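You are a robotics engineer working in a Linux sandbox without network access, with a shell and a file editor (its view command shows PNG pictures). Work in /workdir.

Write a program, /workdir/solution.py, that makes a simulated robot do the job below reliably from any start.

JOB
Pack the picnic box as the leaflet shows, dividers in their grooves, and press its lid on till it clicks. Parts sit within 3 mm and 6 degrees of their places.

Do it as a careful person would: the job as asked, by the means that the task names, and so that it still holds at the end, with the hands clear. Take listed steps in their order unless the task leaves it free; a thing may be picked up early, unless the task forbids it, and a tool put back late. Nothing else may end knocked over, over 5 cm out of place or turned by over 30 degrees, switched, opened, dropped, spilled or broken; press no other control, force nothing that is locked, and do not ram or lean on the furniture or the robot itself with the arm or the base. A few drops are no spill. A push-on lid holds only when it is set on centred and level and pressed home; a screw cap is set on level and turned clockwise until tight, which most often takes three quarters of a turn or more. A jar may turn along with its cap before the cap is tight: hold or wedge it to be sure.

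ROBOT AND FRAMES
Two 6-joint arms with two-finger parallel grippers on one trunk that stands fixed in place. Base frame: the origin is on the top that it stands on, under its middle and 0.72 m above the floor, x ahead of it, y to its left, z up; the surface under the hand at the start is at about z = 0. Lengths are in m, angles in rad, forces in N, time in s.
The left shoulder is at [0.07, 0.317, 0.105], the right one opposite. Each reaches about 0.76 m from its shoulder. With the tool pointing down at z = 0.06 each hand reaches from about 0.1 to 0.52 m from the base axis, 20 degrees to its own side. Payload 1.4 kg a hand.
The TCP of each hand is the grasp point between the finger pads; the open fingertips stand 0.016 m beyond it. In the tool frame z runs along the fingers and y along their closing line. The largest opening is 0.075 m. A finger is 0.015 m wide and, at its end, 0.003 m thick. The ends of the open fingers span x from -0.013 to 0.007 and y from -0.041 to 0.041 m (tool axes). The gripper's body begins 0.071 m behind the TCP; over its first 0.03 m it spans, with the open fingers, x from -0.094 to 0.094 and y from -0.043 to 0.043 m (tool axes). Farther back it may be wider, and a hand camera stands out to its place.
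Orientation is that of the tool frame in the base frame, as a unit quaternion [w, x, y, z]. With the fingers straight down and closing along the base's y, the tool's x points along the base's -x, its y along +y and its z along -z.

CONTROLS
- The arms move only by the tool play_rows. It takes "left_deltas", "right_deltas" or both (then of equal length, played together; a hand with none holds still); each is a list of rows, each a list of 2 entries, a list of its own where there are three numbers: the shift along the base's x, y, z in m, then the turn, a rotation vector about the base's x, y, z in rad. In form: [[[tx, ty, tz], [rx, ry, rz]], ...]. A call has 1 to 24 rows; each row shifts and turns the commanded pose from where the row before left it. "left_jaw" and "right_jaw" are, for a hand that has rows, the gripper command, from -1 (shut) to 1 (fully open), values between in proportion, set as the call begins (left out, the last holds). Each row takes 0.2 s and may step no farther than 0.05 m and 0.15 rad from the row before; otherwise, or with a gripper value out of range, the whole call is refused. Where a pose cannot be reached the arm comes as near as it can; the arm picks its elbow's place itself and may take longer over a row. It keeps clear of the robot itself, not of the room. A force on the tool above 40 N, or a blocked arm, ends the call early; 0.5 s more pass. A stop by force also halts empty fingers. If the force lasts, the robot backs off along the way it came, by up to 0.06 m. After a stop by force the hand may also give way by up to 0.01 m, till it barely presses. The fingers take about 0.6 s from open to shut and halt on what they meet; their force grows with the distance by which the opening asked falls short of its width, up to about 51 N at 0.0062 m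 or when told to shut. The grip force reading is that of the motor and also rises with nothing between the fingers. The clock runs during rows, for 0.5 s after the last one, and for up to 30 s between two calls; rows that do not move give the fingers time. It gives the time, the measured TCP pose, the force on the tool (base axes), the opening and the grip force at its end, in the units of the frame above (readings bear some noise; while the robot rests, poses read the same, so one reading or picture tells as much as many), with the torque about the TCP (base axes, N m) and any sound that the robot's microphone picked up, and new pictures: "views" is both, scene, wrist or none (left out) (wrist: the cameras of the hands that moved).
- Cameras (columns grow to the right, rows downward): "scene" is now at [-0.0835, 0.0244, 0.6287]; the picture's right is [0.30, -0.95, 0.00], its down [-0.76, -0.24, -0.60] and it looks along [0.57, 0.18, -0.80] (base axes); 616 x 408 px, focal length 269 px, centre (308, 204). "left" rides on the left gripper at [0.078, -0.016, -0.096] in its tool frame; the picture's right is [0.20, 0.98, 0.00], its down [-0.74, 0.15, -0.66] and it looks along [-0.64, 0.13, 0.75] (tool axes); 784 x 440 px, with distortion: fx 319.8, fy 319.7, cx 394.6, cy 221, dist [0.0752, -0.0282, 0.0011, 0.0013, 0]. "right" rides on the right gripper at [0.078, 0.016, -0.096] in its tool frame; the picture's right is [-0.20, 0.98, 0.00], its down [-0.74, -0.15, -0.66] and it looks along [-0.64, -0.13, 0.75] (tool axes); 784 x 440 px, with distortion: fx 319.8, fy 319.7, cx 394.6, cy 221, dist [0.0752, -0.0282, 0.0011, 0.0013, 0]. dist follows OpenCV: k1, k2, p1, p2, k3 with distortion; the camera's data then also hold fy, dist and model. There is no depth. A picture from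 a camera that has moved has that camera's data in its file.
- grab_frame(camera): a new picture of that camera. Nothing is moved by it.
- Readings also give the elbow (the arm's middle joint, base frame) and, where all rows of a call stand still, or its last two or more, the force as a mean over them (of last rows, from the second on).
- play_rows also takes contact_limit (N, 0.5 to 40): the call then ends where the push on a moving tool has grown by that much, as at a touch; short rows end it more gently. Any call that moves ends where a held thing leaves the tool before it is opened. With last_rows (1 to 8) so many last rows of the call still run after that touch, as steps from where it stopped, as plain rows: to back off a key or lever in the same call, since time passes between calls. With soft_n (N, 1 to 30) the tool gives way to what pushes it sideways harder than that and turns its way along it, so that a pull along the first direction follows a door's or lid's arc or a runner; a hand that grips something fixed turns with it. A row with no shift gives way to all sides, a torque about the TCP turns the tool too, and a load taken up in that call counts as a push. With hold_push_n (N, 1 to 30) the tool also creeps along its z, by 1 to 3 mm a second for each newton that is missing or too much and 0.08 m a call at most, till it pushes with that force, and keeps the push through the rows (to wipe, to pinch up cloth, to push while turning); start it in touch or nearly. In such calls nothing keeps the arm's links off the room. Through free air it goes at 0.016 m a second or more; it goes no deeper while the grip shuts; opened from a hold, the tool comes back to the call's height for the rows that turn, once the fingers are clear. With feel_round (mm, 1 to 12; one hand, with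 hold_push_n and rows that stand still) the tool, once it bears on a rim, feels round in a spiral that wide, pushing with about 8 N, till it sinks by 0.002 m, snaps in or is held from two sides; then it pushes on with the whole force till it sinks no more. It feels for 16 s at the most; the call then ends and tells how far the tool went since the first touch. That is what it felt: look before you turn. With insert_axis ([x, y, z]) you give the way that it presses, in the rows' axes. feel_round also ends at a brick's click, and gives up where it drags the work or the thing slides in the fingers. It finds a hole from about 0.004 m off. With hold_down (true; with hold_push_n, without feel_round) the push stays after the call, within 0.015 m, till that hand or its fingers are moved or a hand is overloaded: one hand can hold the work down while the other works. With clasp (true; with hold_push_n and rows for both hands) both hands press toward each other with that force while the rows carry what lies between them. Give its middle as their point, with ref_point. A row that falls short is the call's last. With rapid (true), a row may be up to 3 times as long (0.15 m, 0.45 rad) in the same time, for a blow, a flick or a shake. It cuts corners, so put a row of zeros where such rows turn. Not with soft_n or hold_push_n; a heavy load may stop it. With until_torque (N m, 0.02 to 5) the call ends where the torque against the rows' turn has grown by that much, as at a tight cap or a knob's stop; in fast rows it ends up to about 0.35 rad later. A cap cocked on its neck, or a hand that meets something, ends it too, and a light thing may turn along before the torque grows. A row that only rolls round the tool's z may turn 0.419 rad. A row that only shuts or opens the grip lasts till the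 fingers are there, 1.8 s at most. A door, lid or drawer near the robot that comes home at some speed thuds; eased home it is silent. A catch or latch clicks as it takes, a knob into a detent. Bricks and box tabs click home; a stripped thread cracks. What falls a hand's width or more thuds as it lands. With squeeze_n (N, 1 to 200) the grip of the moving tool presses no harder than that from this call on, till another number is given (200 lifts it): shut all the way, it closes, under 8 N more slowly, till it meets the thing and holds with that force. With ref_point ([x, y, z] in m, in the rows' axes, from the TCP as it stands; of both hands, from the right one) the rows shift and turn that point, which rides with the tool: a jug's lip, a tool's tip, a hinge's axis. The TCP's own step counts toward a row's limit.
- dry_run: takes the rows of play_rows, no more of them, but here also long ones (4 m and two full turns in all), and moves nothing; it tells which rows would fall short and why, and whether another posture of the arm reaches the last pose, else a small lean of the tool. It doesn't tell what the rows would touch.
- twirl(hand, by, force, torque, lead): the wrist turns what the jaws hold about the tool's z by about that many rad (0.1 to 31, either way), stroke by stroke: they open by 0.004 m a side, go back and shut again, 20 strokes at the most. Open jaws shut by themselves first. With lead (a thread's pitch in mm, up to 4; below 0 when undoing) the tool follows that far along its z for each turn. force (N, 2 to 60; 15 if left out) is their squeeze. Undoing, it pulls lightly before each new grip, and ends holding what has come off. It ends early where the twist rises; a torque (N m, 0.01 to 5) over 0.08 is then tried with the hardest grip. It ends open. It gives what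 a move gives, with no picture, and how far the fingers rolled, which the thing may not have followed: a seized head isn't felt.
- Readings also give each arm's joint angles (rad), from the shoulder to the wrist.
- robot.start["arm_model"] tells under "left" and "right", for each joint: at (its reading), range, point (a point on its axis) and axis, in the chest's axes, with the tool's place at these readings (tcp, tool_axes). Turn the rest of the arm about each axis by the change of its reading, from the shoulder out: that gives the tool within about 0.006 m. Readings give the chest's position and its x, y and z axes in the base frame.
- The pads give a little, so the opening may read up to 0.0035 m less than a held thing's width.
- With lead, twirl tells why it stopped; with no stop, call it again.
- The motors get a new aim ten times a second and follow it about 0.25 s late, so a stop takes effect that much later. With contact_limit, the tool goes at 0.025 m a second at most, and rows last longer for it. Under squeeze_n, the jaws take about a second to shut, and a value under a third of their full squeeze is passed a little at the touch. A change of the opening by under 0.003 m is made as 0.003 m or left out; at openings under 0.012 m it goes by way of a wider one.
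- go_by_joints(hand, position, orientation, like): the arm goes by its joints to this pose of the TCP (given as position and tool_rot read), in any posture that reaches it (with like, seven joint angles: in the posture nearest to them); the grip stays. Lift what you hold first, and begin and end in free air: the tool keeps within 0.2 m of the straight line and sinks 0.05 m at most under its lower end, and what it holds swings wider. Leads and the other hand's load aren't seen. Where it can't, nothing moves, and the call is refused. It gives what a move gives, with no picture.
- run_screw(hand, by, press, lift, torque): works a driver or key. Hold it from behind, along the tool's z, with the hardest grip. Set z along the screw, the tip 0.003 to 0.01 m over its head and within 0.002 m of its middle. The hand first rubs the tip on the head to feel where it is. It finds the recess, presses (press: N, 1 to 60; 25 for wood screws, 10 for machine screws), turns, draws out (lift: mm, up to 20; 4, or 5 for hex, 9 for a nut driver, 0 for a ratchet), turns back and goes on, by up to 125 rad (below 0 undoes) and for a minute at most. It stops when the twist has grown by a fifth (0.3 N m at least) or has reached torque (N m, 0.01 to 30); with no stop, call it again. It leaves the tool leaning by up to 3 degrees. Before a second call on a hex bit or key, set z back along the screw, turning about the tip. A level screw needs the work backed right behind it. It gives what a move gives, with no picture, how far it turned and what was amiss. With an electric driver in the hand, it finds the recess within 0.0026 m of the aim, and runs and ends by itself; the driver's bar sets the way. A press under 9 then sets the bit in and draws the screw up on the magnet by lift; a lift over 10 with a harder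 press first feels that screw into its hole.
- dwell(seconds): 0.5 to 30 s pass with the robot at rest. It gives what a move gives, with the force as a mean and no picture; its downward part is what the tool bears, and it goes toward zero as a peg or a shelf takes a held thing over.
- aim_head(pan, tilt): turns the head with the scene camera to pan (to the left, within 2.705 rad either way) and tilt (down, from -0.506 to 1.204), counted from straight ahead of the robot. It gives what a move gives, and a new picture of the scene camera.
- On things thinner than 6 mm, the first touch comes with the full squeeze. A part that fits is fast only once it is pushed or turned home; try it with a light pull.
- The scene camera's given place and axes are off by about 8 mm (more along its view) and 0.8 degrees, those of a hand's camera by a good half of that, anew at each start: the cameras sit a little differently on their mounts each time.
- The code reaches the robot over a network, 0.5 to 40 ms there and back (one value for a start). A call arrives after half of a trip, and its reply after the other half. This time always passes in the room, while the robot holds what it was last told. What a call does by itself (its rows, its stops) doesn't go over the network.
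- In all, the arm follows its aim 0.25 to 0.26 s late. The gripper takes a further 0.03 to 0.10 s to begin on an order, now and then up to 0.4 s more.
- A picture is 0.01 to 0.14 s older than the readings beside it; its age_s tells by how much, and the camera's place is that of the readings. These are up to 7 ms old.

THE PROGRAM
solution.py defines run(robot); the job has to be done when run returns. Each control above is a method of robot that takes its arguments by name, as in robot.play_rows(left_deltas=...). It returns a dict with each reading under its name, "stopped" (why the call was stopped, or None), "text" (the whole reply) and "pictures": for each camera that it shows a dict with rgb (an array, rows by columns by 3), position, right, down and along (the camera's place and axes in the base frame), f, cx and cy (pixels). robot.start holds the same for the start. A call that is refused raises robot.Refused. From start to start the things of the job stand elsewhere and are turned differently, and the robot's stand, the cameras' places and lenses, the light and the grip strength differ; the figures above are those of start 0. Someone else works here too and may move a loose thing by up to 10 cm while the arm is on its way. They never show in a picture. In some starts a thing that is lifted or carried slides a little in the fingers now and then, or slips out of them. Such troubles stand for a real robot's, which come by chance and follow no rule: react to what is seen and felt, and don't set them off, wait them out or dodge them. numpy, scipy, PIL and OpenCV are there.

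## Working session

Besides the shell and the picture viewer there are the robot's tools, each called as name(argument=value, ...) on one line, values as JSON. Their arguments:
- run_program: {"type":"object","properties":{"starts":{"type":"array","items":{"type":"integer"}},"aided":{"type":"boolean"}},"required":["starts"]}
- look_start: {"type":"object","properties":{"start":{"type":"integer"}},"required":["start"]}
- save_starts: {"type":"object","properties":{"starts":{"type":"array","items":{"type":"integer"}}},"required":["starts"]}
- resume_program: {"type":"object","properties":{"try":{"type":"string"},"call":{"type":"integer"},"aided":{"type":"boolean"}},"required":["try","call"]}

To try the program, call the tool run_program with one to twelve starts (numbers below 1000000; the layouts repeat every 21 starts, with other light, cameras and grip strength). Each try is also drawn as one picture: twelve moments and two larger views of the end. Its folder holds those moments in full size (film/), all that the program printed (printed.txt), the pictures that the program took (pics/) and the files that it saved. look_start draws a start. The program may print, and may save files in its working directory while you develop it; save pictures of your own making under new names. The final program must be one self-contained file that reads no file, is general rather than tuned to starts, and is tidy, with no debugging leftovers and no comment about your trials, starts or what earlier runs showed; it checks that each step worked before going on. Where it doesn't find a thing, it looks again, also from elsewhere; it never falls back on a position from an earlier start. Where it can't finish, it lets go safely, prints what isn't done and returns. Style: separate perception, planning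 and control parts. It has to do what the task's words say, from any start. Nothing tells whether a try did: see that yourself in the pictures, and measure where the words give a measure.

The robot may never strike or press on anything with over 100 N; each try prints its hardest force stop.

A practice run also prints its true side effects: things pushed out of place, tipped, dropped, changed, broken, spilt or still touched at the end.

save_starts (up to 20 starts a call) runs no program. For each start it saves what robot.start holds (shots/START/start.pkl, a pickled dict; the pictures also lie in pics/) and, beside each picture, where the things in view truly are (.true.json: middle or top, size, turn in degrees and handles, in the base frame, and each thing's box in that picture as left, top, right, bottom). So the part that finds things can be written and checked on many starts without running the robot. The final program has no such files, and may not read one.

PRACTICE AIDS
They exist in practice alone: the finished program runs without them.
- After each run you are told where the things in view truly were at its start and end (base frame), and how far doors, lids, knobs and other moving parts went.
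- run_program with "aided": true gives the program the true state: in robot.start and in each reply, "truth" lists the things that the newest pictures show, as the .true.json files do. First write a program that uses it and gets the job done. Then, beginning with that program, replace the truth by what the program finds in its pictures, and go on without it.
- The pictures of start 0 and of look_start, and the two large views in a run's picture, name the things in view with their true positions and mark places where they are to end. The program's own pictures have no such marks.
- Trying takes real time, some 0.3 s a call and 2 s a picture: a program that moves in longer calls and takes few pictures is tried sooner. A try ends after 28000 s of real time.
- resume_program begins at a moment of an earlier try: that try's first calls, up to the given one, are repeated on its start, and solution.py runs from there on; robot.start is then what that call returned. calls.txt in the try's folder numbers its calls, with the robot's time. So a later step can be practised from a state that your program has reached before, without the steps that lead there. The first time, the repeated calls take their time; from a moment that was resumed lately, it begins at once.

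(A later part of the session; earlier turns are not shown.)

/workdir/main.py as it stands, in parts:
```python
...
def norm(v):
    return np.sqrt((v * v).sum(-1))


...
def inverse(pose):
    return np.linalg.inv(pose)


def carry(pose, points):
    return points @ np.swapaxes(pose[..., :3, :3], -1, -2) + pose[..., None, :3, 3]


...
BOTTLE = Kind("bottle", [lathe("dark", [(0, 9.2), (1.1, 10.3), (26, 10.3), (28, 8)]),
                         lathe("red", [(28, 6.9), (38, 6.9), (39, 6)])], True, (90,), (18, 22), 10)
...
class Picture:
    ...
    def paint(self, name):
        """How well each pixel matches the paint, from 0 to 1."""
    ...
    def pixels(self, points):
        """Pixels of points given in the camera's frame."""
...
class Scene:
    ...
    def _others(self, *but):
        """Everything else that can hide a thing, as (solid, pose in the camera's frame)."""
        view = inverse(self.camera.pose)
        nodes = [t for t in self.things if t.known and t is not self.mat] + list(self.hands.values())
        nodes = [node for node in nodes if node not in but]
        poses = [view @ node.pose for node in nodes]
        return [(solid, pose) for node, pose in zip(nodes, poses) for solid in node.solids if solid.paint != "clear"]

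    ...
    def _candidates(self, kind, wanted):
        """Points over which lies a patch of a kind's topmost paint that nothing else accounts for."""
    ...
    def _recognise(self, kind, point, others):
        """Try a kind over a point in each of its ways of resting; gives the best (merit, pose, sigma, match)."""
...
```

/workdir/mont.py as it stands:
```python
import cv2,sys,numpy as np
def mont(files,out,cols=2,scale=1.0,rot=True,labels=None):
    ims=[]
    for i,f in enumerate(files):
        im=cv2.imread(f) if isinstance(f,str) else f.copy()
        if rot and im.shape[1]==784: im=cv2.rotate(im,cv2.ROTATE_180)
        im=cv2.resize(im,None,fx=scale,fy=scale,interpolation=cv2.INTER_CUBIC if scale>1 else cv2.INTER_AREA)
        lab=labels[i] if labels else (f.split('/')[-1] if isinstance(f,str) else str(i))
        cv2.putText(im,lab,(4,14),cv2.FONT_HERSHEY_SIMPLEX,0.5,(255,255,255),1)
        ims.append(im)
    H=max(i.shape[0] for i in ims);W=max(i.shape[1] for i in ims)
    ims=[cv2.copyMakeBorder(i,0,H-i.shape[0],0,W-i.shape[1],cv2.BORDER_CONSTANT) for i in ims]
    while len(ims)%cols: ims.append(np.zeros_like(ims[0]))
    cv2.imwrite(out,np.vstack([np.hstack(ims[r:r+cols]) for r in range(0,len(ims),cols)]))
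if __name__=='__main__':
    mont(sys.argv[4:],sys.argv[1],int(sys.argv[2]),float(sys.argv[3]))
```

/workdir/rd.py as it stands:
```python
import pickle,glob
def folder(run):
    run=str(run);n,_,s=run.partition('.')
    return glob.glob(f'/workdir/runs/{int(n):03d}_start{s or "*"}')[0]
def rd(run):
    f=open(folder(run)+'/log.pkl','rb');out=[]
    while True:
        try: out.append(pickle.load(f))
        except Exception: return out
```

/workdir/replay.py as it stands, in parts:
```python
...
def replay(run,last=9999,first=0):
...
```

run_program(starts=[5,4,13,8], aided=true)

```text
start 5: the program ran to its end; ended at 365 s after 293 calls; force stops 0; side effects: none; picture: runs/018_start5/film.png
truly, at the start (base frame, m): seaweed rice roll middle [0.221, 0.355, 0.021], turned 28.0 degrees; long divider middle [0.445, -0.325, 0.026], turned -90.0 degrees; short divider middle [0.405, -0.325, 0.026], turned -90.0 degrees; sauce bottle middle [0.498, -0.394, 0.026], turned -116.0 degrees; seaweed rice roll middle [0.184, 0.224, 0.018], turned 80.0 degrees; seaweed rice roll middle [0.255, 0.21, 0.021], turned -90.0 degrees; seaweed rice roll middle [0.141, 0.006, 0.015], turned -156.0 degrees; fluted cup middle [0.092, 0.073, 0.011], turned 175.0 degrees; rice cake middle [0.214, -0.232, 0.022], turned -10.0 degrees; fluted cup middle [0.105, -0.114, 0.011], turned -135.0 degrees; rice cake middle [0.219, -0.304, 0.022], turned -40.0 degrees; omelette slice middle [0.331, -0.309, 0.021], turned 21.0 degrees; omelette slice middle [0.315, -0.445, 0.018], turned 162.0 degrees; snap lid middle [0.385, 0.24, 0.031], turned -90.0 degrees; picnic box middle [0.36, -0.102, 0.019], turned -90.0 degrees; picnic lunch kit board middle [0.35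, -0.03, 0.009], turned -90.0 degrees
truly, at the end (base frame, m): seaweed rice roll middle [0.221, 0.355, 0.021], turned 29.0 degrees; long divider middle [0.38, -0.093, 0.039], turned -87.0 degrees; short divider middle [0.405, -0.325, 0.026], turned -90.0 degrees; sauce bottle middle [0.498, -0.394, 0.026], turned -116.0 degrees; seaweed rice roll middle [0.184, 0.224, 0.018], turned 80.0 degrees; seaweed rice roll middle [0.255, 0.21, 0.021], turned -90.0 degrees; seaweed rice roll middle [0.141, 0.006, 0.015], turned -156.0 degrees; fluted cup middle [0.092, 0.073, 0.011], turned 175.0 degrees; rice cake middle [0.214, -0.232, 0.022], turned -10.0 degrees; fluted cup middle [0.105, -0.114, 0.011], turned -135.0 degrees; rice cake middle [0.219, -0.304, 0.022], turned -40.0 degrees; omelette slice middle [0.331, -0.309, 0.021], turned 21.0 degrees; omelette slice middle [0.315, -0.445, 0.018], turned 163.0 degrees; snap lid middle [0.385, 0.24, 0.031], turned -90.0 degrees; teal class t-shirt middle [0.303, 0.534, 0.032], its own corners (two of the hem, then the upper outer ends) [[0.224, 0.53, 0.001], [0.296, 0.538, 0.001], [0.352, 0.436, 0.001], [0.248, 0.611, 0.001]], the middle of its top edge [0.387, 0.512, 0.005], 21% lying open; picnic box middle [0.362, -0.078, 0.019], turned -88.0 degrees
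Setback with the long divider: it has not found its second groove
Setback with the long divider: it has not found its first groove
Setback with the long divider: it has not found its second groove
Setback with the long divider: it has not found its second groove
Setback with the long divider: it has not found its second groove
Setback with the long divider: it has not found its second groove
Setback with the long divider: it has not found its second groove
Setback with the long divider: it has not found its second groove
Setback with the long divider: it has not found its second groove
Setback with the long divider: it has not found its second groove
Setback with the long divider: it has not found its second groove
Setback with the long divider: it has not found its second groove
Not done: long divider, short divider, roll, roll, roll, roll, blue cup, red cup, pink cake, green cake, omelette, omelette, bottle, lid

start 4: the program ran to its end; ended at 202 s after 185 calls; force stops 0; side effects: none; picture: runs/018_start4/film.png
truly, at the start (base frame, m): seaweed rice roll middle [0.471, 0.632, 0.015], turned 173.0 degrees; long divider middle [0.297, 0.021, 0.026], turned -135.0 degrees; short divider middle [0.269, 0.049, 0.026], turned -135.0 degrees; sauce bottle middle [0.145, -0.015, 0.01], turned 130.0 degrees; seaweed rice roll middle [0.612, 0.682, 0.021], turned 57.0 degrees; seaweed rice roll middle [0.541, 0.534, 0.021], turned -135.0 degrees; seaweed rice roll middle [0.266, 0.481, 0.015], turned -107.0 degrees; fluted cup middle [0.358, 0.423, 0.017], turned -167.0 degrees; rice cake middle [0.165, 0.349, 0.016], turned 100.0 degrees; fluted cup middle [0.243, 0.391, 0.011], turned 67.0 degrees; rice cake middle [0.103, 0.161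, 0.022], turned 174.0 degrees; omelette slice middle [0.26, 0.168, 0.021], turned -27.0 degrees; omelette slice middle [0.328, -0.032, 0.02], turned -142.0 degrees; snap lid middle [0.704, 0.487, 0.031], turned 144.0 degrees; flags drawer middle [0.437, -0.414, 0.042], slid to 0.0 (shut 0.0, open 0.22); candles drawer middle [0.437, -0.414, -0.098], slid to 0.0 (shut 0.0, open 0.22)
truly, at the end (base frame, m): seaweed rice roll middle [0.471, 0.632, 0.015], turned 173.0 degrees; long divider middle [0.407, 0.226, 0.027], turned -135.0 degrees; short divider middle [0.365, 0.246, 0.027], turned 135.0 degrees; sauce bottle middle [0.145, -0.015, 0.01], turned 130.0 degrees; seaweed rice roll middle [0.612, 0.682, 0.021], turned 57.0 degrees; seaweed rice roll middle [0.266, 0.481, 0.015], turned -107.0 degrees; fluted cup middle [0.358, 0.423, 0.017], turned -167.0 degrees; rice cake middle [0.165, 0.349, 0.016], turned 100.0 degrees; fluted cup middle [0.243, 0.391, 0.011], turned 67.0 degrees; rice cake middle [0.103, 0.161, 0.022], turned 174.0 degrees; omelette slice middle [0.26, 0.168, 0.021], turned -27.0 degrees; omelette slice middle [0.328, -0.033, 0.02], turned -142.0 degrees; snap lid middle [0.704, 0.487, 0.031], turned 144.0 degrees; flags drawer middle [0.437, -0.414, 0.042], slid to 0.0 (shut 0.0, open 0.22); picnic box middle [0.394, 0.239, 0.019], turned -135.0 degrees; picnic lunch kit board middle [0.438, 0.297, 0.009], turned -135.0 degrees
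truly, parts that move: flags drawer slides from 0 (shut) to 220 (open) mm: 0 at the start, 0 to 0 on the way, 0 at the end; candles drawer slides from 0 (shut) to 220 (open) mm: 0 at the start, 0 to 0 on the way, 0 at the end
Setback with the bottle: the bottle is not to be found
Setback with the bottle: the bottle is not to be found
Setback with the bottle: the bottle is not to be found
Not done: roll, roll, roll, roll, blue cup, red cup, pink cake, green cake, omelette, omelette, bottle, lid

start 13: the program ran to its end; ended at 299 s after 252 calls; force stops 0; side effects: none; picture: runs/018_start13/film.png
truly, at the start (base frame, m): seaweed rice roll middle [0.442, 0.68, 0.015], turned -31.0 degrees; long divider middle [0.297, 0.021, 0.026], turned -135.0 degrees; short divider middle [0.269, 0.049, 0.026], turned -135.0 degrees; sauce bottle middle [0.165, 0.014, 0.026], turned 89.0 degrees; seaweed rice roll middle [0.495, 0.637, 0.015], turned 53.0 degrees; seaweed rice roll middle [0.541, 0.534, 0.021], turned -135.0 degrees; seaweed rice roll middle [0.337, 0.477, 0.015], turned -111.0 degrees; fluted cup middle [0.447, 0.536, 0.015], turned 133.0 degrees; rice cake middle [0.252, 0.296, 0.022], turned 130.0 degrees; fluted cup middle [0.225, 0.436, 0.011], turned 5.0 degrees; rice cake middle [0.128, 0.247, 0.014], turned 43.0 degrees; omelette slice middle [0.114, 0.027, 0.018], turned 140.0 degrees; omelette slice middle [0.343, -0.033, 0.018], turned 180.0 degrees; snap lid middle [0.654, 0.463, 0.031], turned -135.0 degrees; flags drawer middle [0.437, -0.414, 0.042], slid to 0.0 (shut 0.0, open 0.22); cupcake middle [0.532, -0.409, 0.192]
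truly, at the end (base frame, m): seaweed rice roll middle [0.442, 0.68, 0.015], turned -31.0 degrees; long divider middle [0.374, 0.201, 0.039], turned -135.0 degrees; short divider middle [0.269, 0.049, 0.026], turned -135.0 degrees; sauce bottle middle [0.165, 0.014, 0.026], turned 89.0 degrees; seaweed rice roll middle [0.495, 0.637, 0.015], turned 53.0 degrees; seaweed rice roll middle [0.337, 0.477, 0.015], turned -111.0 degrees; rice cake middle [0.252, 0.295, 0.022], turned 130.0 degrees; fluted cup middle [0.225, 0.436, 0.011], turned 5.0 degrees; rice cake middle [0.128, 0.247, 0.014], turned 43.0 degrees; omelette slice middle [0.114, 0.027, 0.018], turned 139.0 degrees; omelette slice middle [0.343, -0.033, 0.018], turned 179.0 degrees; snap lid middle [0.654, 0.463, 0.031], turned -135.0 degrees; picnic box middle [0.368, 0.222, 0.019], turned -135.0 degrees; flags drawer middle [0.437, -0.414, 0.042], slid to 0.0 (shut 0.0, open 0.22); picnic lunch kit board middle [0.438, 0.297, 0.009], turned -135.0 degrees; cupcake middle [0.532, -0.409, 0.192]
truly, parts that move: flags drawer slides from 0 (shut) to 220 (open) mm: 0 at the start, 0 to 0 on the way, 0 at the end
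Setback with the long divider: the hand does not get where it should
Setback with the long divider: the hand does not get where it should
Setback with the long divider: the hand does not get where it should
Setback with the long divider: the hand does not get where it should
Setback with the long divider: the hand does not get where it should
Setback with the long divider: the hand does not get where it should
Setback with the long divider: it has not found its second groove
Setback with the long divider: it has not found its first groove
Setback with the long divider: it has not found its first groove
Setback with the long divider: it has not found its first groove
Setback with the long divider: it has not found its first groove
Not done: long divider, short divider, roll, roll, roll, roll, blue cup, red cup, pink cake, green cake, omelette, omelette, bottle, lid

start 8: the program ran to its end; ended at 194 s after 145 calls; force stops 0; side effects: none; picture: runs/018_start8/film.png
truly, at the start (base frame, m): seaweed rice roll middle [0.644, 0.65, 0.021], turned 40.0 degrees; long divider middle [0.297, 0.021, 0.026], turned -135.0 degrees; short divider middle [0.269, 0.049, 0.026], turned -135.0 degrees; sauce bottle middle [0.176, 0.052, 0.026], turned 93.0 degrees; seaweed rice roll middle [0.604, 0.694, 0.018], turned -53.0 degrees; seaweed rice roll middle [0.436, 0.649, 0.015], turned 46.0 degrees; seaweed rice roll middle [0.426, 0.442, 0.021], turned 161.0 degrees; fluted cup middle [0.341, 0.409, 0.017], turned -72.0 degrees; fluted cup middle [0.253, 0.308, 0.017], turned 43.0 degrees; rice cake middle [0.086, 0.097, 0.022], turned -142.0 degrees; omelette slice middle [0.36, 0.023, 0.021], turned 52.0 degrees; omelette slice middle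 [0.31, -0.054, 0.019], turned -68.0 degrees; snap lid middle [0.721, 0.489, 0.031], turned 42.0 degrees; flags drawer middle [0.437, -0.414, 0.042], slid to 0.0 (shut 0.0, open 0.22); candles drawer middle [0.437, -0.414, -0.098], slid to 0.0 (shut 0.0, open 0.22); picnic lunch kit board middle [0.438, 0.297, 0.009], turned -135.0 degrees
truly, at the end (base frame, m): seaweed rice roll middle [0.644, 0.65, 0.021], turned 40.0 degrees; long divider middle [0.406, 0.223, 0.027], turned -135.0 degrees; short divider middle [0.365, 0.243, 0.027], turned 135.0 degrees; sauce bottle middle [0.319, 0.198, 0.03], turned -60.0 degrees; seaweed rice roll middle [0.604, 0.694, 0.018], turned -53.0 degrees; seaweed rice roll middle [0.436, 0.649, 0.015], turned 46.0 degrees; seaweed rice roll middle [0.426, 0.442, 0.021], turned 161.0 degrees; fluted cup middle [0.341, 0.409, 0.017], turned -72.0 degrees; fluted cup middle [0.253, 0.308, 0.017], turned 43.0 degrees; rice cake middle [0.086, 0.097, 0.022], turned -142.0 degrees; omelette slice middle [0.36, 0.023, 0.021], turned 52.0 degrees; omelette slice middle [0.311, -0.054, 0.019], turned -68.0 degrees; snap lid middle [0.573, 0.389, 0.031], turned 15.0 degrees; flags drawer middle [0.437, -0.414, 0.042], slid to 0.0 (shut 0.0, open 0.22); picnic box middle [0.393, 0.237, 0.019], turned -135.0 degrees; picnic lunch kit board middle [0.438, 0.297, 0.009], turned -135.0 degrees
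truly, parts that move: flags drawer slides from 0 (shut) to 220 (open) mm: 0 at the start, 0 to 0 on the way, 0 at the end; candles drawer slides from 0 (shut) to 220 (open) mm: 0 at the start, 0 to 0 on the way, 0 at the end
Setback with the lid: the arm would be overstretched
Setback with the lid: the arm would be overstretched
Setback with the lid: the arm would be overstretched
Setback with the lid: the arm would be overstretched
Setback with the lid: the arm would be overstretched
Setback with the lid: the arm would be overstretched
Setback with the lid: the arm would be overstretched
Setback with the lid: the arm would be overstretched
Setback with the lid: the arm would be overstretched
Setback with the lid: the arm would be overstretched
Setback with the lid: the arm would be overstretched
Not done: roll, roll, roll, roll, blue cup, red cup, pink cake, green cake, omelette, omelette, lid
```

```bash
cd /workdir; python3 lg.py 18 | cut -c1-600; cat tr.py; sed -n '/^   6 /,/^  62 /p' runs/018_start5/dev.txt | grep -v "look\|travel" | cut -c1-140 | tail -42
```

```text
## 13 | 0 box | 3 LD l0° !the hand does not get where it | 27 LD !the hand does not get where it++++ | 98 LD h-2.3 !it has not found its second gr | 123 LD h-3.3 =4.51[6.4 11.9 1.2 -2.7 -8.7 -1.4] | 152 LD l3° h5.1 h4.4 h6.1 !it has not found its first gro | 181 LD h6.4 h6.7 h6.3 !it has not found its first gro | 198 LD h6.9 h7.2 h7.2 !it has not found its first gro | 219 LD h7.8 h7.6 h7.2 !it has not found its first gro =aside
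## 4 | 0 box | 3 LD l0° h-0.8 =0.17 | 35 SD l0° h-0.6 =0.44 | 72 BO !the BO is not to be found++
## 5 | 0 box | 3 LD r10° h-0.2 !it has not found its second gr | 35 LD h2.9 h3.3 h3.8 !it has not found its first gro | 58 LD h3.7 h-0.5 !it has not found its second gr | 85 LD h-1.4 !it has not found its second gr | 112 LD h-0.9 !it has not found its second gr | 129 LD h-1.3 !it has not found its second gr | 152 LD h-1.9 !it has not found its second gr | 173 LD h-1.3 !it has not found its second gr | 196 LD h-0.7 !it has not found its second gr | 219 LD h0.1 !it has not found its second gr | 238 LD h-0.5 !it has not found its second gr | 259 LD h-1.5 !it has not found its second gr =8.36[22.2
## 8 | 0 box | 3 LD l0° h0.9 =0.12 | 37 SD l0° h-0.9 =0.80[0.3 2.4 0.1 -0.1 -0. 0.1] | 76 SD ok0.8 | 76 BO l0° =0.20 | 98 lid l54°> =aside | 119 lid l20° !the arm would be overstretched | 128 lid !the arm would be overstretched++++++++ | 137 lid !the arm would be overstretched =aside
"""tr.py run name [first last]: truth of things over a run"""
import sys;from rd import rd
last=None;a=[int(x) for x in sys.argv[3:]]+[0,9999][len(sys.argv)-3:]
for n,name,kw,r in rd(sys.argv[1]):
    if name!='event' and 'truth' in r and a[0]<=n<=a[1]:
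        s=['%s %s y%d t%d z%s'%(t['name'][:12],[round(x*1e3) for x in t['centre']],t.get('yaw',0),t.get('tilt',0),[round(x*1e3) for x in t.get('foot_top_z',[])]) for t in r['truth'] if any(k in t['name'] for k in sys.argv[2].split(',')) and 'centre' in t]
        if s and s!=last: print(n,*s,sep=' | ');last=s
  22   36.3    88    slide [ 0.7  0.4  1.6  0.3 -3.7  1.4] [-0.3 -1.4 -1. ]
  23   36.3    90    miss [ -1.    0.6  -1.  -21.8   2.3  -5.5]
  24   38.1    94    slide [-0.1 -0.3  0.9  1.1  2.8 -0. ] [-0.4 -1.1 -1.2]
  25   38.1    95    miss [  0.3   0.3  -0.5 -15.3  -3.1  -3.2]
  26   39.9    99    slide [-0.4  0.9  0.4  1.2  0.7 -0.1] [1.4 0.9 3.1]
  27   39.9   102    miss [  0.2  -0.5  -0.5 -12.9  -1.3  -2.2]
  28   44.3   112    slide [ 0.5 -0.2 -0.3  4.  -4.2 -1.4] [-2.3  0.1  0.1]
  29   44.3   114    home [-0.2 21.5] [ 1.1  0.1 21.4  0.2  3.   0.1]
  30   46.1   119    slide [-0.3  0.3  0.1  0.6  0.7  1.9] [-0.6 -0.3 -1.3]
  31   46.1   121    miss [-0.3  0.7  0.2 -8.7 -0.8 -1.1]
  32   50.1   132    slide [  0.3  -2.6   2.  -12.8  -8.5   4.7] [-1.2 -0.6  1.8]
  33   50.1   133    in [-3.2 16.5] [ 3.2 -0.  16.5  0.6  0.1  0.5] [-1.2 -0.6  1.8]
  34   52.1   139    slide [  0.3  -2.6   9.7  -7.7 -10.4   2.5] [ 1.  -0.5 20.7]
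  35   52.1   141    in [-2.7 10.8] [ 2.5  0.8 10.8  0.8 -0.7  0.3] [ 1.  -0.5 20.7]
  35   52.1   141 SETBACK it has not found its second groove
  35   52.1   141 ===  long divider
  36   53.6   144  holds 2.0 2.8 52.3
  37   55.5   149    slide [ 1.   0.1 -0.3  4.2  1.5 -5.7] [-1.2 -0.7 -2.1]
  38   55.5   149 bring room 5.122019060933476
  41   58.9   157    slide [ 0.1 -0.9  0.1 -2.4 -2.7 -0.2] [0.8 0.7 0.2]
  42   58.9   159    miss [-0.   1.8  0.1  4.7  0.9  0.6]
  43   60.7   163    slide [-1.  -1.3 -0.  -3.1  5.9  2.9] [0.6 1.1 0.8]
  44   60.7   165    miss [ 0.9  1.4  0.3  3.4 -5.6 -4.4]
  45   62.6   169    slide [-0.4  0.1  0.7  2.4  0.3 -0.4] [0.7 0.6 1.1]
  46   62.6   171    miss [ 0.2  0.1 -1.  -3.7  0.4 -1.5]
  47   64.6   176    slide [-0.3  1.5  2.6 12.2 -3.4  0.9] [-1.5 -1.3  2. ]
  48   64.6   178    miss [  0.   -1.1  -3.1 -18.8   4.3   2.8]
  49   66.4   184    slide [ 0.6  2.2  1.7 13.2 -1.7  1.1] [-1.1 -1.1  5.2]
  50   66.4   185    miss [ -0.3  -2.2  -2.2 -21.1   1.6   0.2]
  51   68.2   191    slide [ 0.3  2.4  1.3 15.6 -4.4 -1.1] [1.2 0.1 4.5]
  52   68.2   192    miss [ -0.   -2.5  -1.  -19.5   4.1   2.9]
  53   72.6   205    slide [ 0.2  0.9 -0.3  7.8 -4.7  2.3] [0.7 0.2 0.4]
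  54   72.6   207    home [ 2.9 16.6] [ 0.6  0.  16.2  0.5 11.7 -0.1]
  55   77.2   219    slide [-1.3  2.1  0.1  9.9  2.8 -1.5] [-1.4 -1.4 -0.9]
  56   77.2   221    home [ 3.3 21.2] [-2.1 -1.  21.2 -0.   4.1 -0.1]
  57   81.6   233    slide [-0.8  3.2  0.2 10.  -1.6 -1.6] [1.8 2.  4.1]
  58   81.6   235    home [ 3.8 21.5] [-2.6 -0.9 21.5  0.1  4.1 -0.1]
  58   81.6   235 SETBACK it has not found its first groove
  58   81.6   235 ===  long divider
  59   82.9   238  holds 2.0 2.8 52.3
  60   84.4   241    slide [-0.6  0.5 -0.7 -2.7  2.9  2.8] [-1.6 -0.8 -1.1]
  61   84.4   241 bring room 7.114434216034273
```

```bash
cd /workdir; python3 tr.py 18.5 "long div,picnic box" 10 58 | cut -c1-130;  python3 tr.py 18.13 "long div,picnic box" 8 45 | cut -c1-130; sed -n '/^  14 /,/^  28 /p' runs/018_start13/dev.txt | grep -v "travel" | cut -c1-170; python3 rv.py 18.13 2 390 270 17:385:280 21:385:280 23:385:280 27:385:280
```

```text
10 | long divider [445, -325, 26] y-90 t0 z[9, 43] | picnic box [360, -102, 19] y-90 t0 z[6, 32]
15 | long divider [446, -326, 86] y-90 t0 z[68, 103] | picnic box [360, -102, 19] y-90 t0 z[6, 32]
17 | long divider [393, -194, 90] y18 t6 z[64, 117] | picnic box [360, -102, 19] y-90 t0 z[6, 32]
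18 | long divider [379, -107, 82] y90 t1 z[64, 99] | picnic box [360, -102, 19] y-90 t0 z[6, 32]
20 | long divider [379, -95, 57] y91 t2 z[36, 78] | picnic box [360, -102, 19] y-90 t0 z[6, 32]
22 | long divider [380, -95, 49] y90 t2 z[29, 70] | picnic box [360, -102, 19] y-90 t0 z[6, 32]
24 | long divider [379, -95, 49] y90 t1 z[30, 67] | picnic box [360, -102, 19] y-90 t0 z[6, 32]
26 | long divider [379, -94, 49] y89 t0 z[31, 66] | picnic box [360, -102, 19] y-90 t0 z[6, 32]
28 | long divider [379, -104, 48] y89 t0 z[31, 66] | picnic box [360, -102, 19] y-90 t0 z[6, 32]
30 | long divider [379, -105, 48] y89 t2 z[29, 68] | picnic box [360, -102, 19] y-90 t0 z[6, 32]
32 | long divider [379, -106, 44] y89 t4 z[21, 66] | picnic box [360, -102, 19] y-90 t0 z[6, 32]
34 | long divider [380, -106, 38] y89 t7 z[9, 66] | picnic box [360, -102, 19] y-90 t0 z[6, 32]
36 | long divider [380, -106, 38] y89 t7 z[10, 66] | picnic box [360, -102, 19] y-90 t0 z[6, 32]
37 | long divider [381, -105, 84] y89 t7 z[56, 112] | picnic box [360, -102, 19] y-90 t0 z[6, 32]
39 | long divider [381, -104, 85] y89 t7 z[57, 113] | picnic box [360, -102, 19] y-90 t0 z[6, 32]
41 | long divider [379, -97, 57] y89 t4 z[33, 81] | picnic box [360, -102, 19] y-90 t0 z[6, 32]
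43 | long divider [378, -97, 57] y89 t4 z[33, 80] | picnic box [360, -102, 19] y-90 t0 z[6, 32]
45 | long divider [379, -95, 58] y89 t4 z[35, 81] | picnic box [360, -102, 19] y-90 t0 z[6, 32]
47 | long divider [379, -94, 51] y88 t2 z[32, 71] | picnic box [360, -102, 19] y-90 t0 z[6, 32]
49 | long divider [380, -92, 50] y89 t1 z[32, 69] | picnic box [360, -102, 19] y-90 t0 z[6, 32]
51 | long divider [380, -91, 49] y89 t0 z[32, 66] | picnic box [360, -102, 19] y-90 t0 z[6, 32]
53 | long divider [380, -98, 40] y89 t7 z[13, 68] | picnic box [360, -102, 19] y-90 t0 z[6, 32]
55 | long divider [379, -95, 45] y89 t3 z[24, 66] | picnic box [360, -102, 19] y-90 t0 z[6, 32]
57 | long divider [379, -95, 46] y89 t2 z[26, 66] | picnic box [360, -102, 19] y-90 t0 z[6, 32]
8 | long divider [297, 21, 26] y-135 t0 z[9, 43] | picnic box [395, 239, 19] y-135 t0 z[6, 32]
16 | long divider [297, 21, 84] y-135 t0 z[66, 101] | picnic box [395, 239, 19] y-135 t0 z[6, 32]
18 | long divider [392, 211, 86] y-134 t0 z[68, 103] | picnic box [395, 239, 19] y-135 t0 z[6, 32]
20 | long divider [398, 214, 57] y-135 t2 z[36, 77] | picnic box [395, 239, 19] y-135 t0 z[6, 32]
22 | long divider [394, 211, 50] y-135 t1 z[32, 68] | picnic box [395, 239, 19] y-135 t0 z[6, 32]
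24 | long divider [394, 211, 49] y-135 t0 z[32, 67] | picnic box [395, 239, 19] y-135 t0 z[6, 32]
26 | long divider [394, 210, 49] y-135 t1 z[32, 67] | picnic box [394, 239, 19] y-135 t0 z[6, 32]
28 | long divider [393, 210, 49] y-135 t1 z[32, 67] | picnic box [394, 239, 19] y-135 t0 z[6, 32]
29 | long divider [393, 210, 81] y-136 t1 z[64, 99] | picnic box [394, 239, 19] y-135 t0 z[6, 32]
31 | long divider [391, 210, 81] y-136 t0 z[64, 99] | picnic box [394, 239, 19] y-135 t0 z[6, 32]
33 | long divider [397, 213, 55] y-135 t2 z[35, 76] | picnic box [394, 239, 19] y-135 t0 z[6, 32]
35 | long divider [397, 213, 56] y-135 t2 z[35, 77] | picnic box [394, 239, 19] y-135 t0 z[6, 32]
37 | long divider [394, 211, 50] y-135 t1 z[32, 68] | picnic box [394, 239, 19] y-135 t0 z[6, 32]
39 | long divider [393, 210, 49] y-135 t1 z[32, 67] | picnic box [394, 239, 19] y-135 t0 z[6, 32]
41 | long divider [393, 210, 49] y-135 t1 z[32, 66] | picnic box [394, 239, 19] y-135 t0 z[6, 32]
44 | long divider [394, 209, 81] y-136 t0 z[64, 98] | picnic box [394, 239, 19] y-135 t0 z[6, 32]
  14   19.6    44   look left 0.3s mat 0.99/100 | box 0.97/35 | long divider 0.89/166 | short divider 0.94/69
  14   19.6    44    miss [-0.5  0.6  0.7  0.9  0.9  1. ]
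  15   21.1    46  holds 2.2 2.8 43.8
  16   23.0    51    slide [ 0.9 -0.6 -1.1  4.1 -4.9 -4.5] [-0.8  0.1 -1.6]
  17   23.0    51 bring room 3.837043232947247
  19   24.9    58   look left 0.3s mat 1.00/160 | box 0.90/143 | long divider 0.98/101 | pink cake found  0.85/55
  20   27.4    63    slide [ 0.7 -0.5  0.7  0.5 -1.   1. ] [ 0.9 -1.1 -0.2]
  21   27.4    65   look left 0.3s mat 1.00/169 | box 0.91/155 | long divider 0.99/103
  21   27.4    65    miss [-1.   0.5 -0.6  0.9 -2.   0.1]
  22   29.5    70    slide [ -3.4  -2.6   1.9 -19.2   9.5   4.4] [ 2.9 -0.7  4.6]
  23   29.5    72   look left 0.6s mat 1.00/166 | box 0.84/159 | long divider 0.98/104
  23   29.5    72    miss [  3.3   3.5  -2.3  24.8 -11.1  -2.1]
  24   31.6    78    slide [ -2.9  -3.9   1.6 -26.1  15.4  -0.3] [-2.5 -0.8  1.4]
  25   31.6    81   look left 0.7s mat 1.00/166 | box 0.83/160 | long divider 0.99/103
  25   31.6    81    miss [  3.1   3.3  -1.7  27.9 -18.8  -1.8]
  26   33.9    86    slide [ -3.8  -4.5   1.6 -24.   16.7  -4.5] [1.9 0.5 4.8]
  27   33.9    88   look left 0.6s mat 1.00/166 | box 0.81/160 | long divider 0.97/103
  27   33.9    88    miss [  3.3   4.2  -1.9  26.2 -17.8   1.9]
  27   33.9    88 SETBACK the hand does not get where it should
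  27   33.9    88 ===  long divider
  28   35.6    92  holds 2.2 2.8 44.3Traceback (most recent call last):
  File "/workdir/rv.py", line 6, in <module>
    for n,nm,sc,truth in replay(sys.argv[1],max(ids),min(ids)):
                         ~~~~~~^^^^^^^^^^^^^^^^^^^^^^^^^^^^^^^
  File "/workdir/replay.py", line 24, in replay
    elif name!='grab_frame': sc.read(r)
                             ~~~~~~~^^^
  File "/workdir/main.py", line 801, in read
    hand.read(reply)
    ~~~~~~~~~^^^^^^^
  File "/workdir/main.py", line 702, in read
    w, *xyz = reply[self.name + "_tool_rot"]
              ~~~~~^^^^^^^^^^^^^^^^^^^^^^^^^
KeyError: 'left_tool_rot'
```

View /workdir/v/a.png

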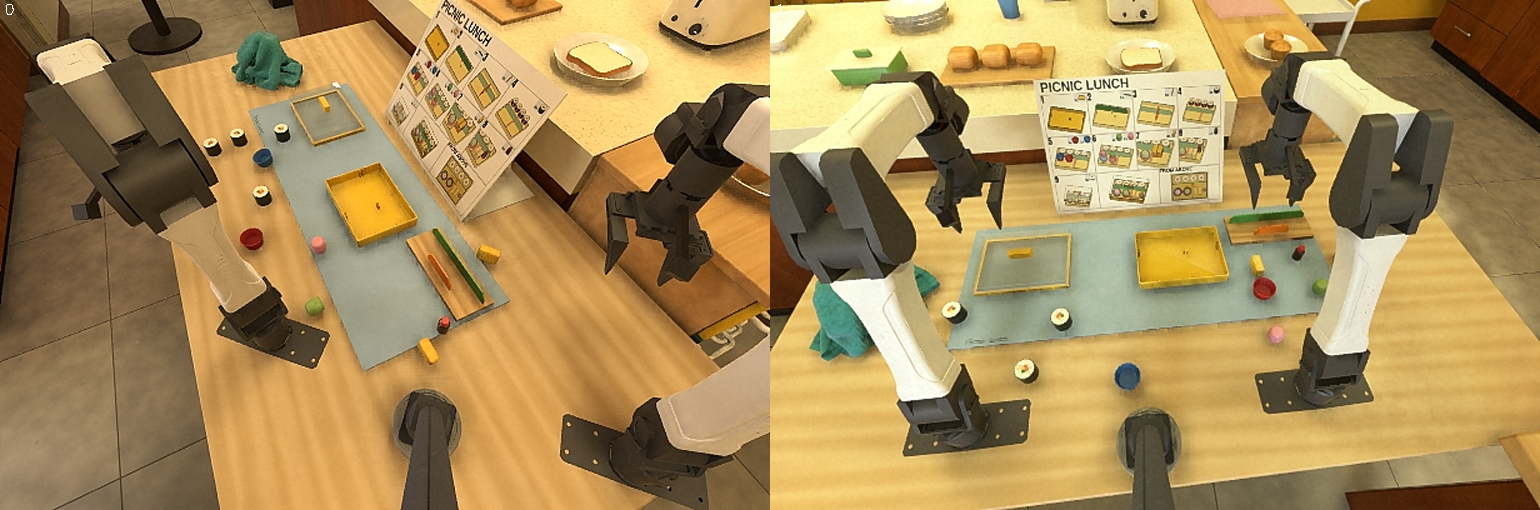

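```bash
cd /workdir; sed -i "s/elif name!='grab_frame': sc.read(r)/elif name not in('grab_frame','dry_run'): sc.read(r)/" replay.py; grep -n "grab_frame" *.py | grep -v "^main\|^replay\|^smoke" | cut -c1-120; python3 replay.py 18.13 0 21 | cut -c1-170; python3 replay.py 18.5 6 31 | cut -c1-150; python3 rv.py 18.13 1 784 440 5 8 10 19
```

```text
0 s lea95 box*94 lid*94 LD*72 SD*98 rol*100 rol*100 rol*97 rol*94 BC*95 RC*100 PC*98 GC*85 ome*100 ome*92 bot*100
3 l fin95 box91 LD*91 SD*100
7 l T err(-20.8 -0.4 0.4) true(223.4 84.9 20.0) t0/0 box98 LD88 SD95 ome*100
10 l T err(-20.6 -1.4 0.8) true(223.4 84.9 20.0) t0/0 box98 LD94 SD92 ome100
12 l T err(-19.2 0.8 0.8) true(223.4 84.9 20.0) t0/0 box83 WIDE LD92 SD91 ome99
14 l T err(-19.1 1.0 0.9) true(223.4 84.9 20.0) t0/0 box91 LD89 SD96 ome99
19 l H err(-22.1 0.6 1.4) true(21.9 17.7 80.0) t0/0 box94 LD97 PC*83
21 l H err(-22.7 0.5 2.2) true(15.6 19.8 51.0) t2/2 box92 LD96 PC83
6 r T err(1.2 0.1 0.5) true(223.0 85.0 20.0) t0/0 LD99 SD96 ome*98 ome*100 bot*99
9 r T err(1.3 0.2 0.5) true(223.0 85.0 20.0) t0/0 LD100 SD99 bot100
11 r T err(1.2 0.1 0.5) true(223.0 85.0 20.0) t0/0 LD100 SD100 bot90
13 r T err(1.2 0.1 0.5) true(223.0 85.0 20.0) t0/0 LD100 SD100 bot92
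19 r H err(-1.3 -0.1 1.2) true(5.0 19.0 76.0) t1/1 box100 LD88
21 r H err(-1.7 -0.4 0.7) true(-7.0 19.0 51.0) t2/2 box100 WIDE LD95
23 r H err(-1.2 0.0 0.6) true(-7.0 20.0 43.0) t3/2 box100 LD97
25 r H err(-1.3 -0.3 -0.0) true(-7.0 19.0 43.0) t3/1 box100 LD98
27 r H err(-1.2 -0.2 0.0) true(-8.0 19.0 43.0) t3/0 box100 LD97
29 r H err(-0.9 0.1 0.4) true(2.0 19.0 42.0) t3/0 box100 LD93
31 r H err(-1.4 0.3 0.3) true(3.0 19.0 42.0) t2/2 box100 LD97
```

View /workdir/v/a.png

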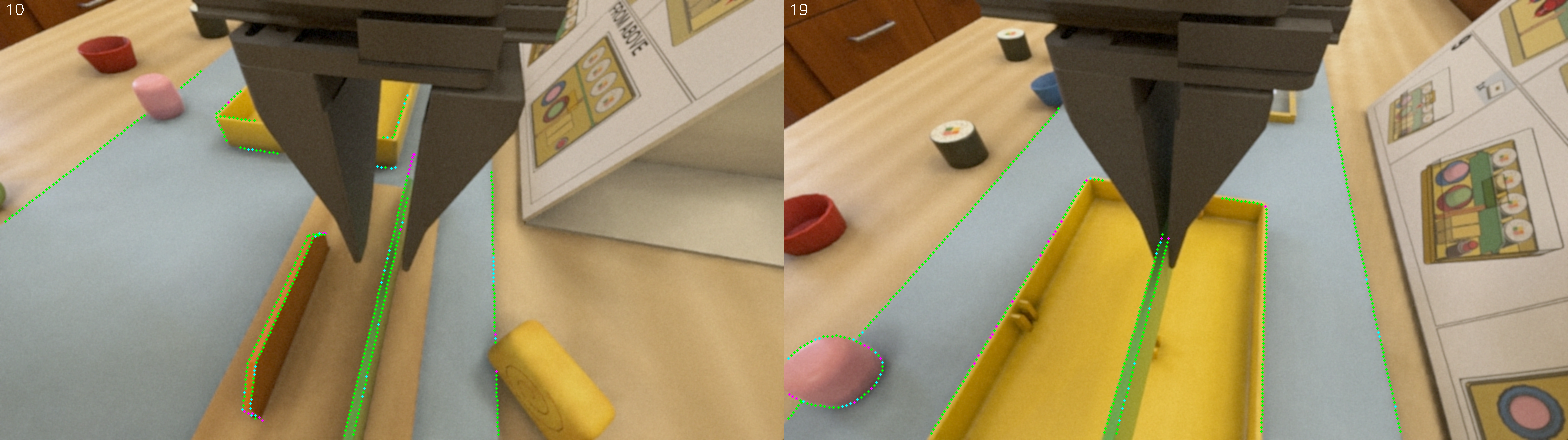

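```bash
cd /workdir; sed -n '/^  98 /,/^ 130 /p' runs/018_start8/dev.txt | grep -v "slide" | cut -c1-170; python3 tr.py 18.8 lid 98 145 | cut -c1-100; sed -n '/^  72 /,/^ 100 /p' runs/018_start4/dev.txt | grep look | cut -c1-150 | head -8; python3 rv.py 18.4 2.5 300 200 0:310:300 73:310:300 2>&1 | tail -1
```

```text
  98  141.4   367   look left 0.3s fingers 0.93/184 | mat 0.92/170 | box 0.91/183 | long divider 0.97/67 | short divider 0.94/47 | bottle 0.95/58
  98  141.4   367 DONE bottle 0.20 [-0.   0.6  0.1 -0.1 -0.   0. ]
  98  141.4   367 ===  bottle
  98  141.4   367 PACKED bottle 0.20
  98  141.4   367 ===  lid
 100  145.4   373    travel [ 1.8  0.4 -1.3  9.4 -2.2 -6.3]
 101  145.4   377   look left 0.5s fingers 0.97/186 | mat 0.96/104 | lid found 1.51 0.94/378
 101  145.4   377 pick lid left [7.4 3.2] [728.7 484.7  30.3] tilt 54 False
 103  149.3   384    travel [-1.6  0.  -2.3  0.6  6.4  7.5]
 104  149.3   387   look left 0.5s fingers 0.91/184 | mat 0.80/104 | lid 0.87/268 | roll found 1.62 0.96/79 | roll found 1.15 0.65/79
 107  151.7   392   look left 0.4s fingers 0.93/184 | mat 0.72/102 | lid 0.82/293
 107  151.7   392    miss [-1.3  1.6 -1.2  4.2  5.5  5.6]
 109  154.2   398   look left 0.2s fingers 0.94/184 | mat 0.86/87 | lid 0.89/433
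 109  154.2   398    miss [-0.4  0.5 -0.1  0.5  5.4 -0.1]
 110  155.6   401  holds 15.4 16.0 45.9
 112  157.9   406 bring room 3.738393274194032
 113  159.7   411    travel [  3.   -0.6   6.7   6.2 -22.4  -4.1]
 114  159.7   413   look left 0.2s mat 0.94/99 | lid 0.90/405
 116  162.6   422   look left 0.4s mat 0.84/148 | lid 0.73/404
 116  162.6   422    miss [-1.3 -0.6 -0.6  0.7  1.6  1.4]
 119  165.4   429   look left 0.3s fingers 0.94/178 | mat 0.83/113 | lid 0.80/284
 119  165.4   429 DONE lid inf [-234.5   18.   -20.4   -0.2   -0.2  -29.6]
 119  165.4   429 ===  lid
 119  165.4   429 pick lid left [1.7 4.6] [580.2 383.8  30.9] tilt 20 True
 121  167.5   432    travel [-1.  -1.7 -0.9 -6.2  3.9  0.2]
 122  167.5   434   look left 0.3s fingers 0.98/185 | mat 1.00/156 | lid 0.84/346
 125  169.5   438   look left 0.3s fingers 0.98/185 | mat 0.99/159 | lid 0.88/348
 125  169.5   438    miss [ 0.5 -1.8  1.4 -0.3 -4.  -3.1]
 127  171.8   444   look left 0.3s fingers 0.98/185 | mat 0.99/159 | lid 0.88/363
 127  171.8   444    miss [-1.5 -0.6  0.2  0.1  2.5  1.1]
 128  173.3   448  holds 15.4 16.0 46.7
 128  173.3   448 SETBACK the arm would be overstretched
 128  173.3   448 ===  lid
 129  174.5   450  holds 15.4 16.0 46.5
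 129  174.5   450 SETBACK the arm would be overstretched
 129  174.5   450 ===  lid
 130  175.6   453  holds 15.4 16.0 46.4
98 | snap lid [721, 489, 31] y42 t0 z[6, 55]
110 | snap lid [721, 488, 31] y42 t0 z[6, 55]
111 | snap lid [701, 481, 86] y41 t1 z[59, 112]
112 | snap lid [701, 481, 86] y41 t1 z[59, 113]
113 | snap lid [569, 389, 84] y15 t1 z[57, 111]
115 | snap lid [573, 389, 31] y15 t0 z[6, 56]
117 | snap lid [574, 389, 31] y15 t0 z[6, 55]
128 | snap lid [574, 389, 33] y15 t0 z[8, 58]
130 | snap lid [575, 389, 33] y15 t0 z[8, 58]
140 | snap lid [573, 389, 31] y15 t0 z[7, 56]
141 | snap lid [573, 389, 31] y15 t0 z[6, 55]
  72   97.3   253   look left 0.2s fingers 0.97/162 | mat 1.00/131 | box 0.98/151 | long divider 0.92/122 | short divider 0.70/81 | pink cake found  0
  73   98.6   256   look scene 0.1s lid 0.64/168
  76  102.4   262   look scene 0.1s lid 0.90/154
  77  103.8   266   look scene 0.2s lid 0.83/155
  78  105.8   269   look scene 0.1s lid 0.87/164
  79  107.3   272   look scene 0.1s lid 0.90/153
  82  110.7   281   look left 0.5s fingers 0.92/161 | mat 0.88/75 | lid found 1.35 0.85/312 | roll found 1.61 1.00/65
  85  112.8   287   look left 0.4s fingers 0.96/161 | mat 0.97/151 | lid 0.86/247 | roll found 1.60 1.00/77
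```

```bash
cd /workdir; python3 rv.py 18.4 2.5 300 200 0:370:290 73:370:290 76:370:290 79:370:240; cat > a.py <<'E'
from replay import *
for n,nm,sc,tr in replay('18.4',79,72):
    if n in (73,76,79):
        p=sc.picture;u=p.pixels(carry(inverse(sc.camera.pose),np.array([[.145,-.015,.01]])))[0];print(n,u)
        c=list(sc._candidates(BOTTLE,[sc.parts[-1]]));print([x.round(3) for x in c])
        for x in c:
            if norm(x[:2]-(.145,-.015))<.04:
                r=sc._recognise(BOTTLE,x,sc._others(sc.parts[-1]));print(r[0],r[3].count if r[0] else 0)
        x,y=u.astype(int);print((p.paint('red')[y-7:y+8,x-7:x+8]>.5).sum())
E
python3 a.py
```

```text
73 [349.9 261.8]
[array([ 0.1, -0. ,  0. ])]
0 0
9
76 [349.9 261.8]
[array([ 0.1, -0. ,  0. ])]
0 0
9
79 [349.4 208. ]
[array([ 0.1, -0. ,  0. ])]
0 0
11
```

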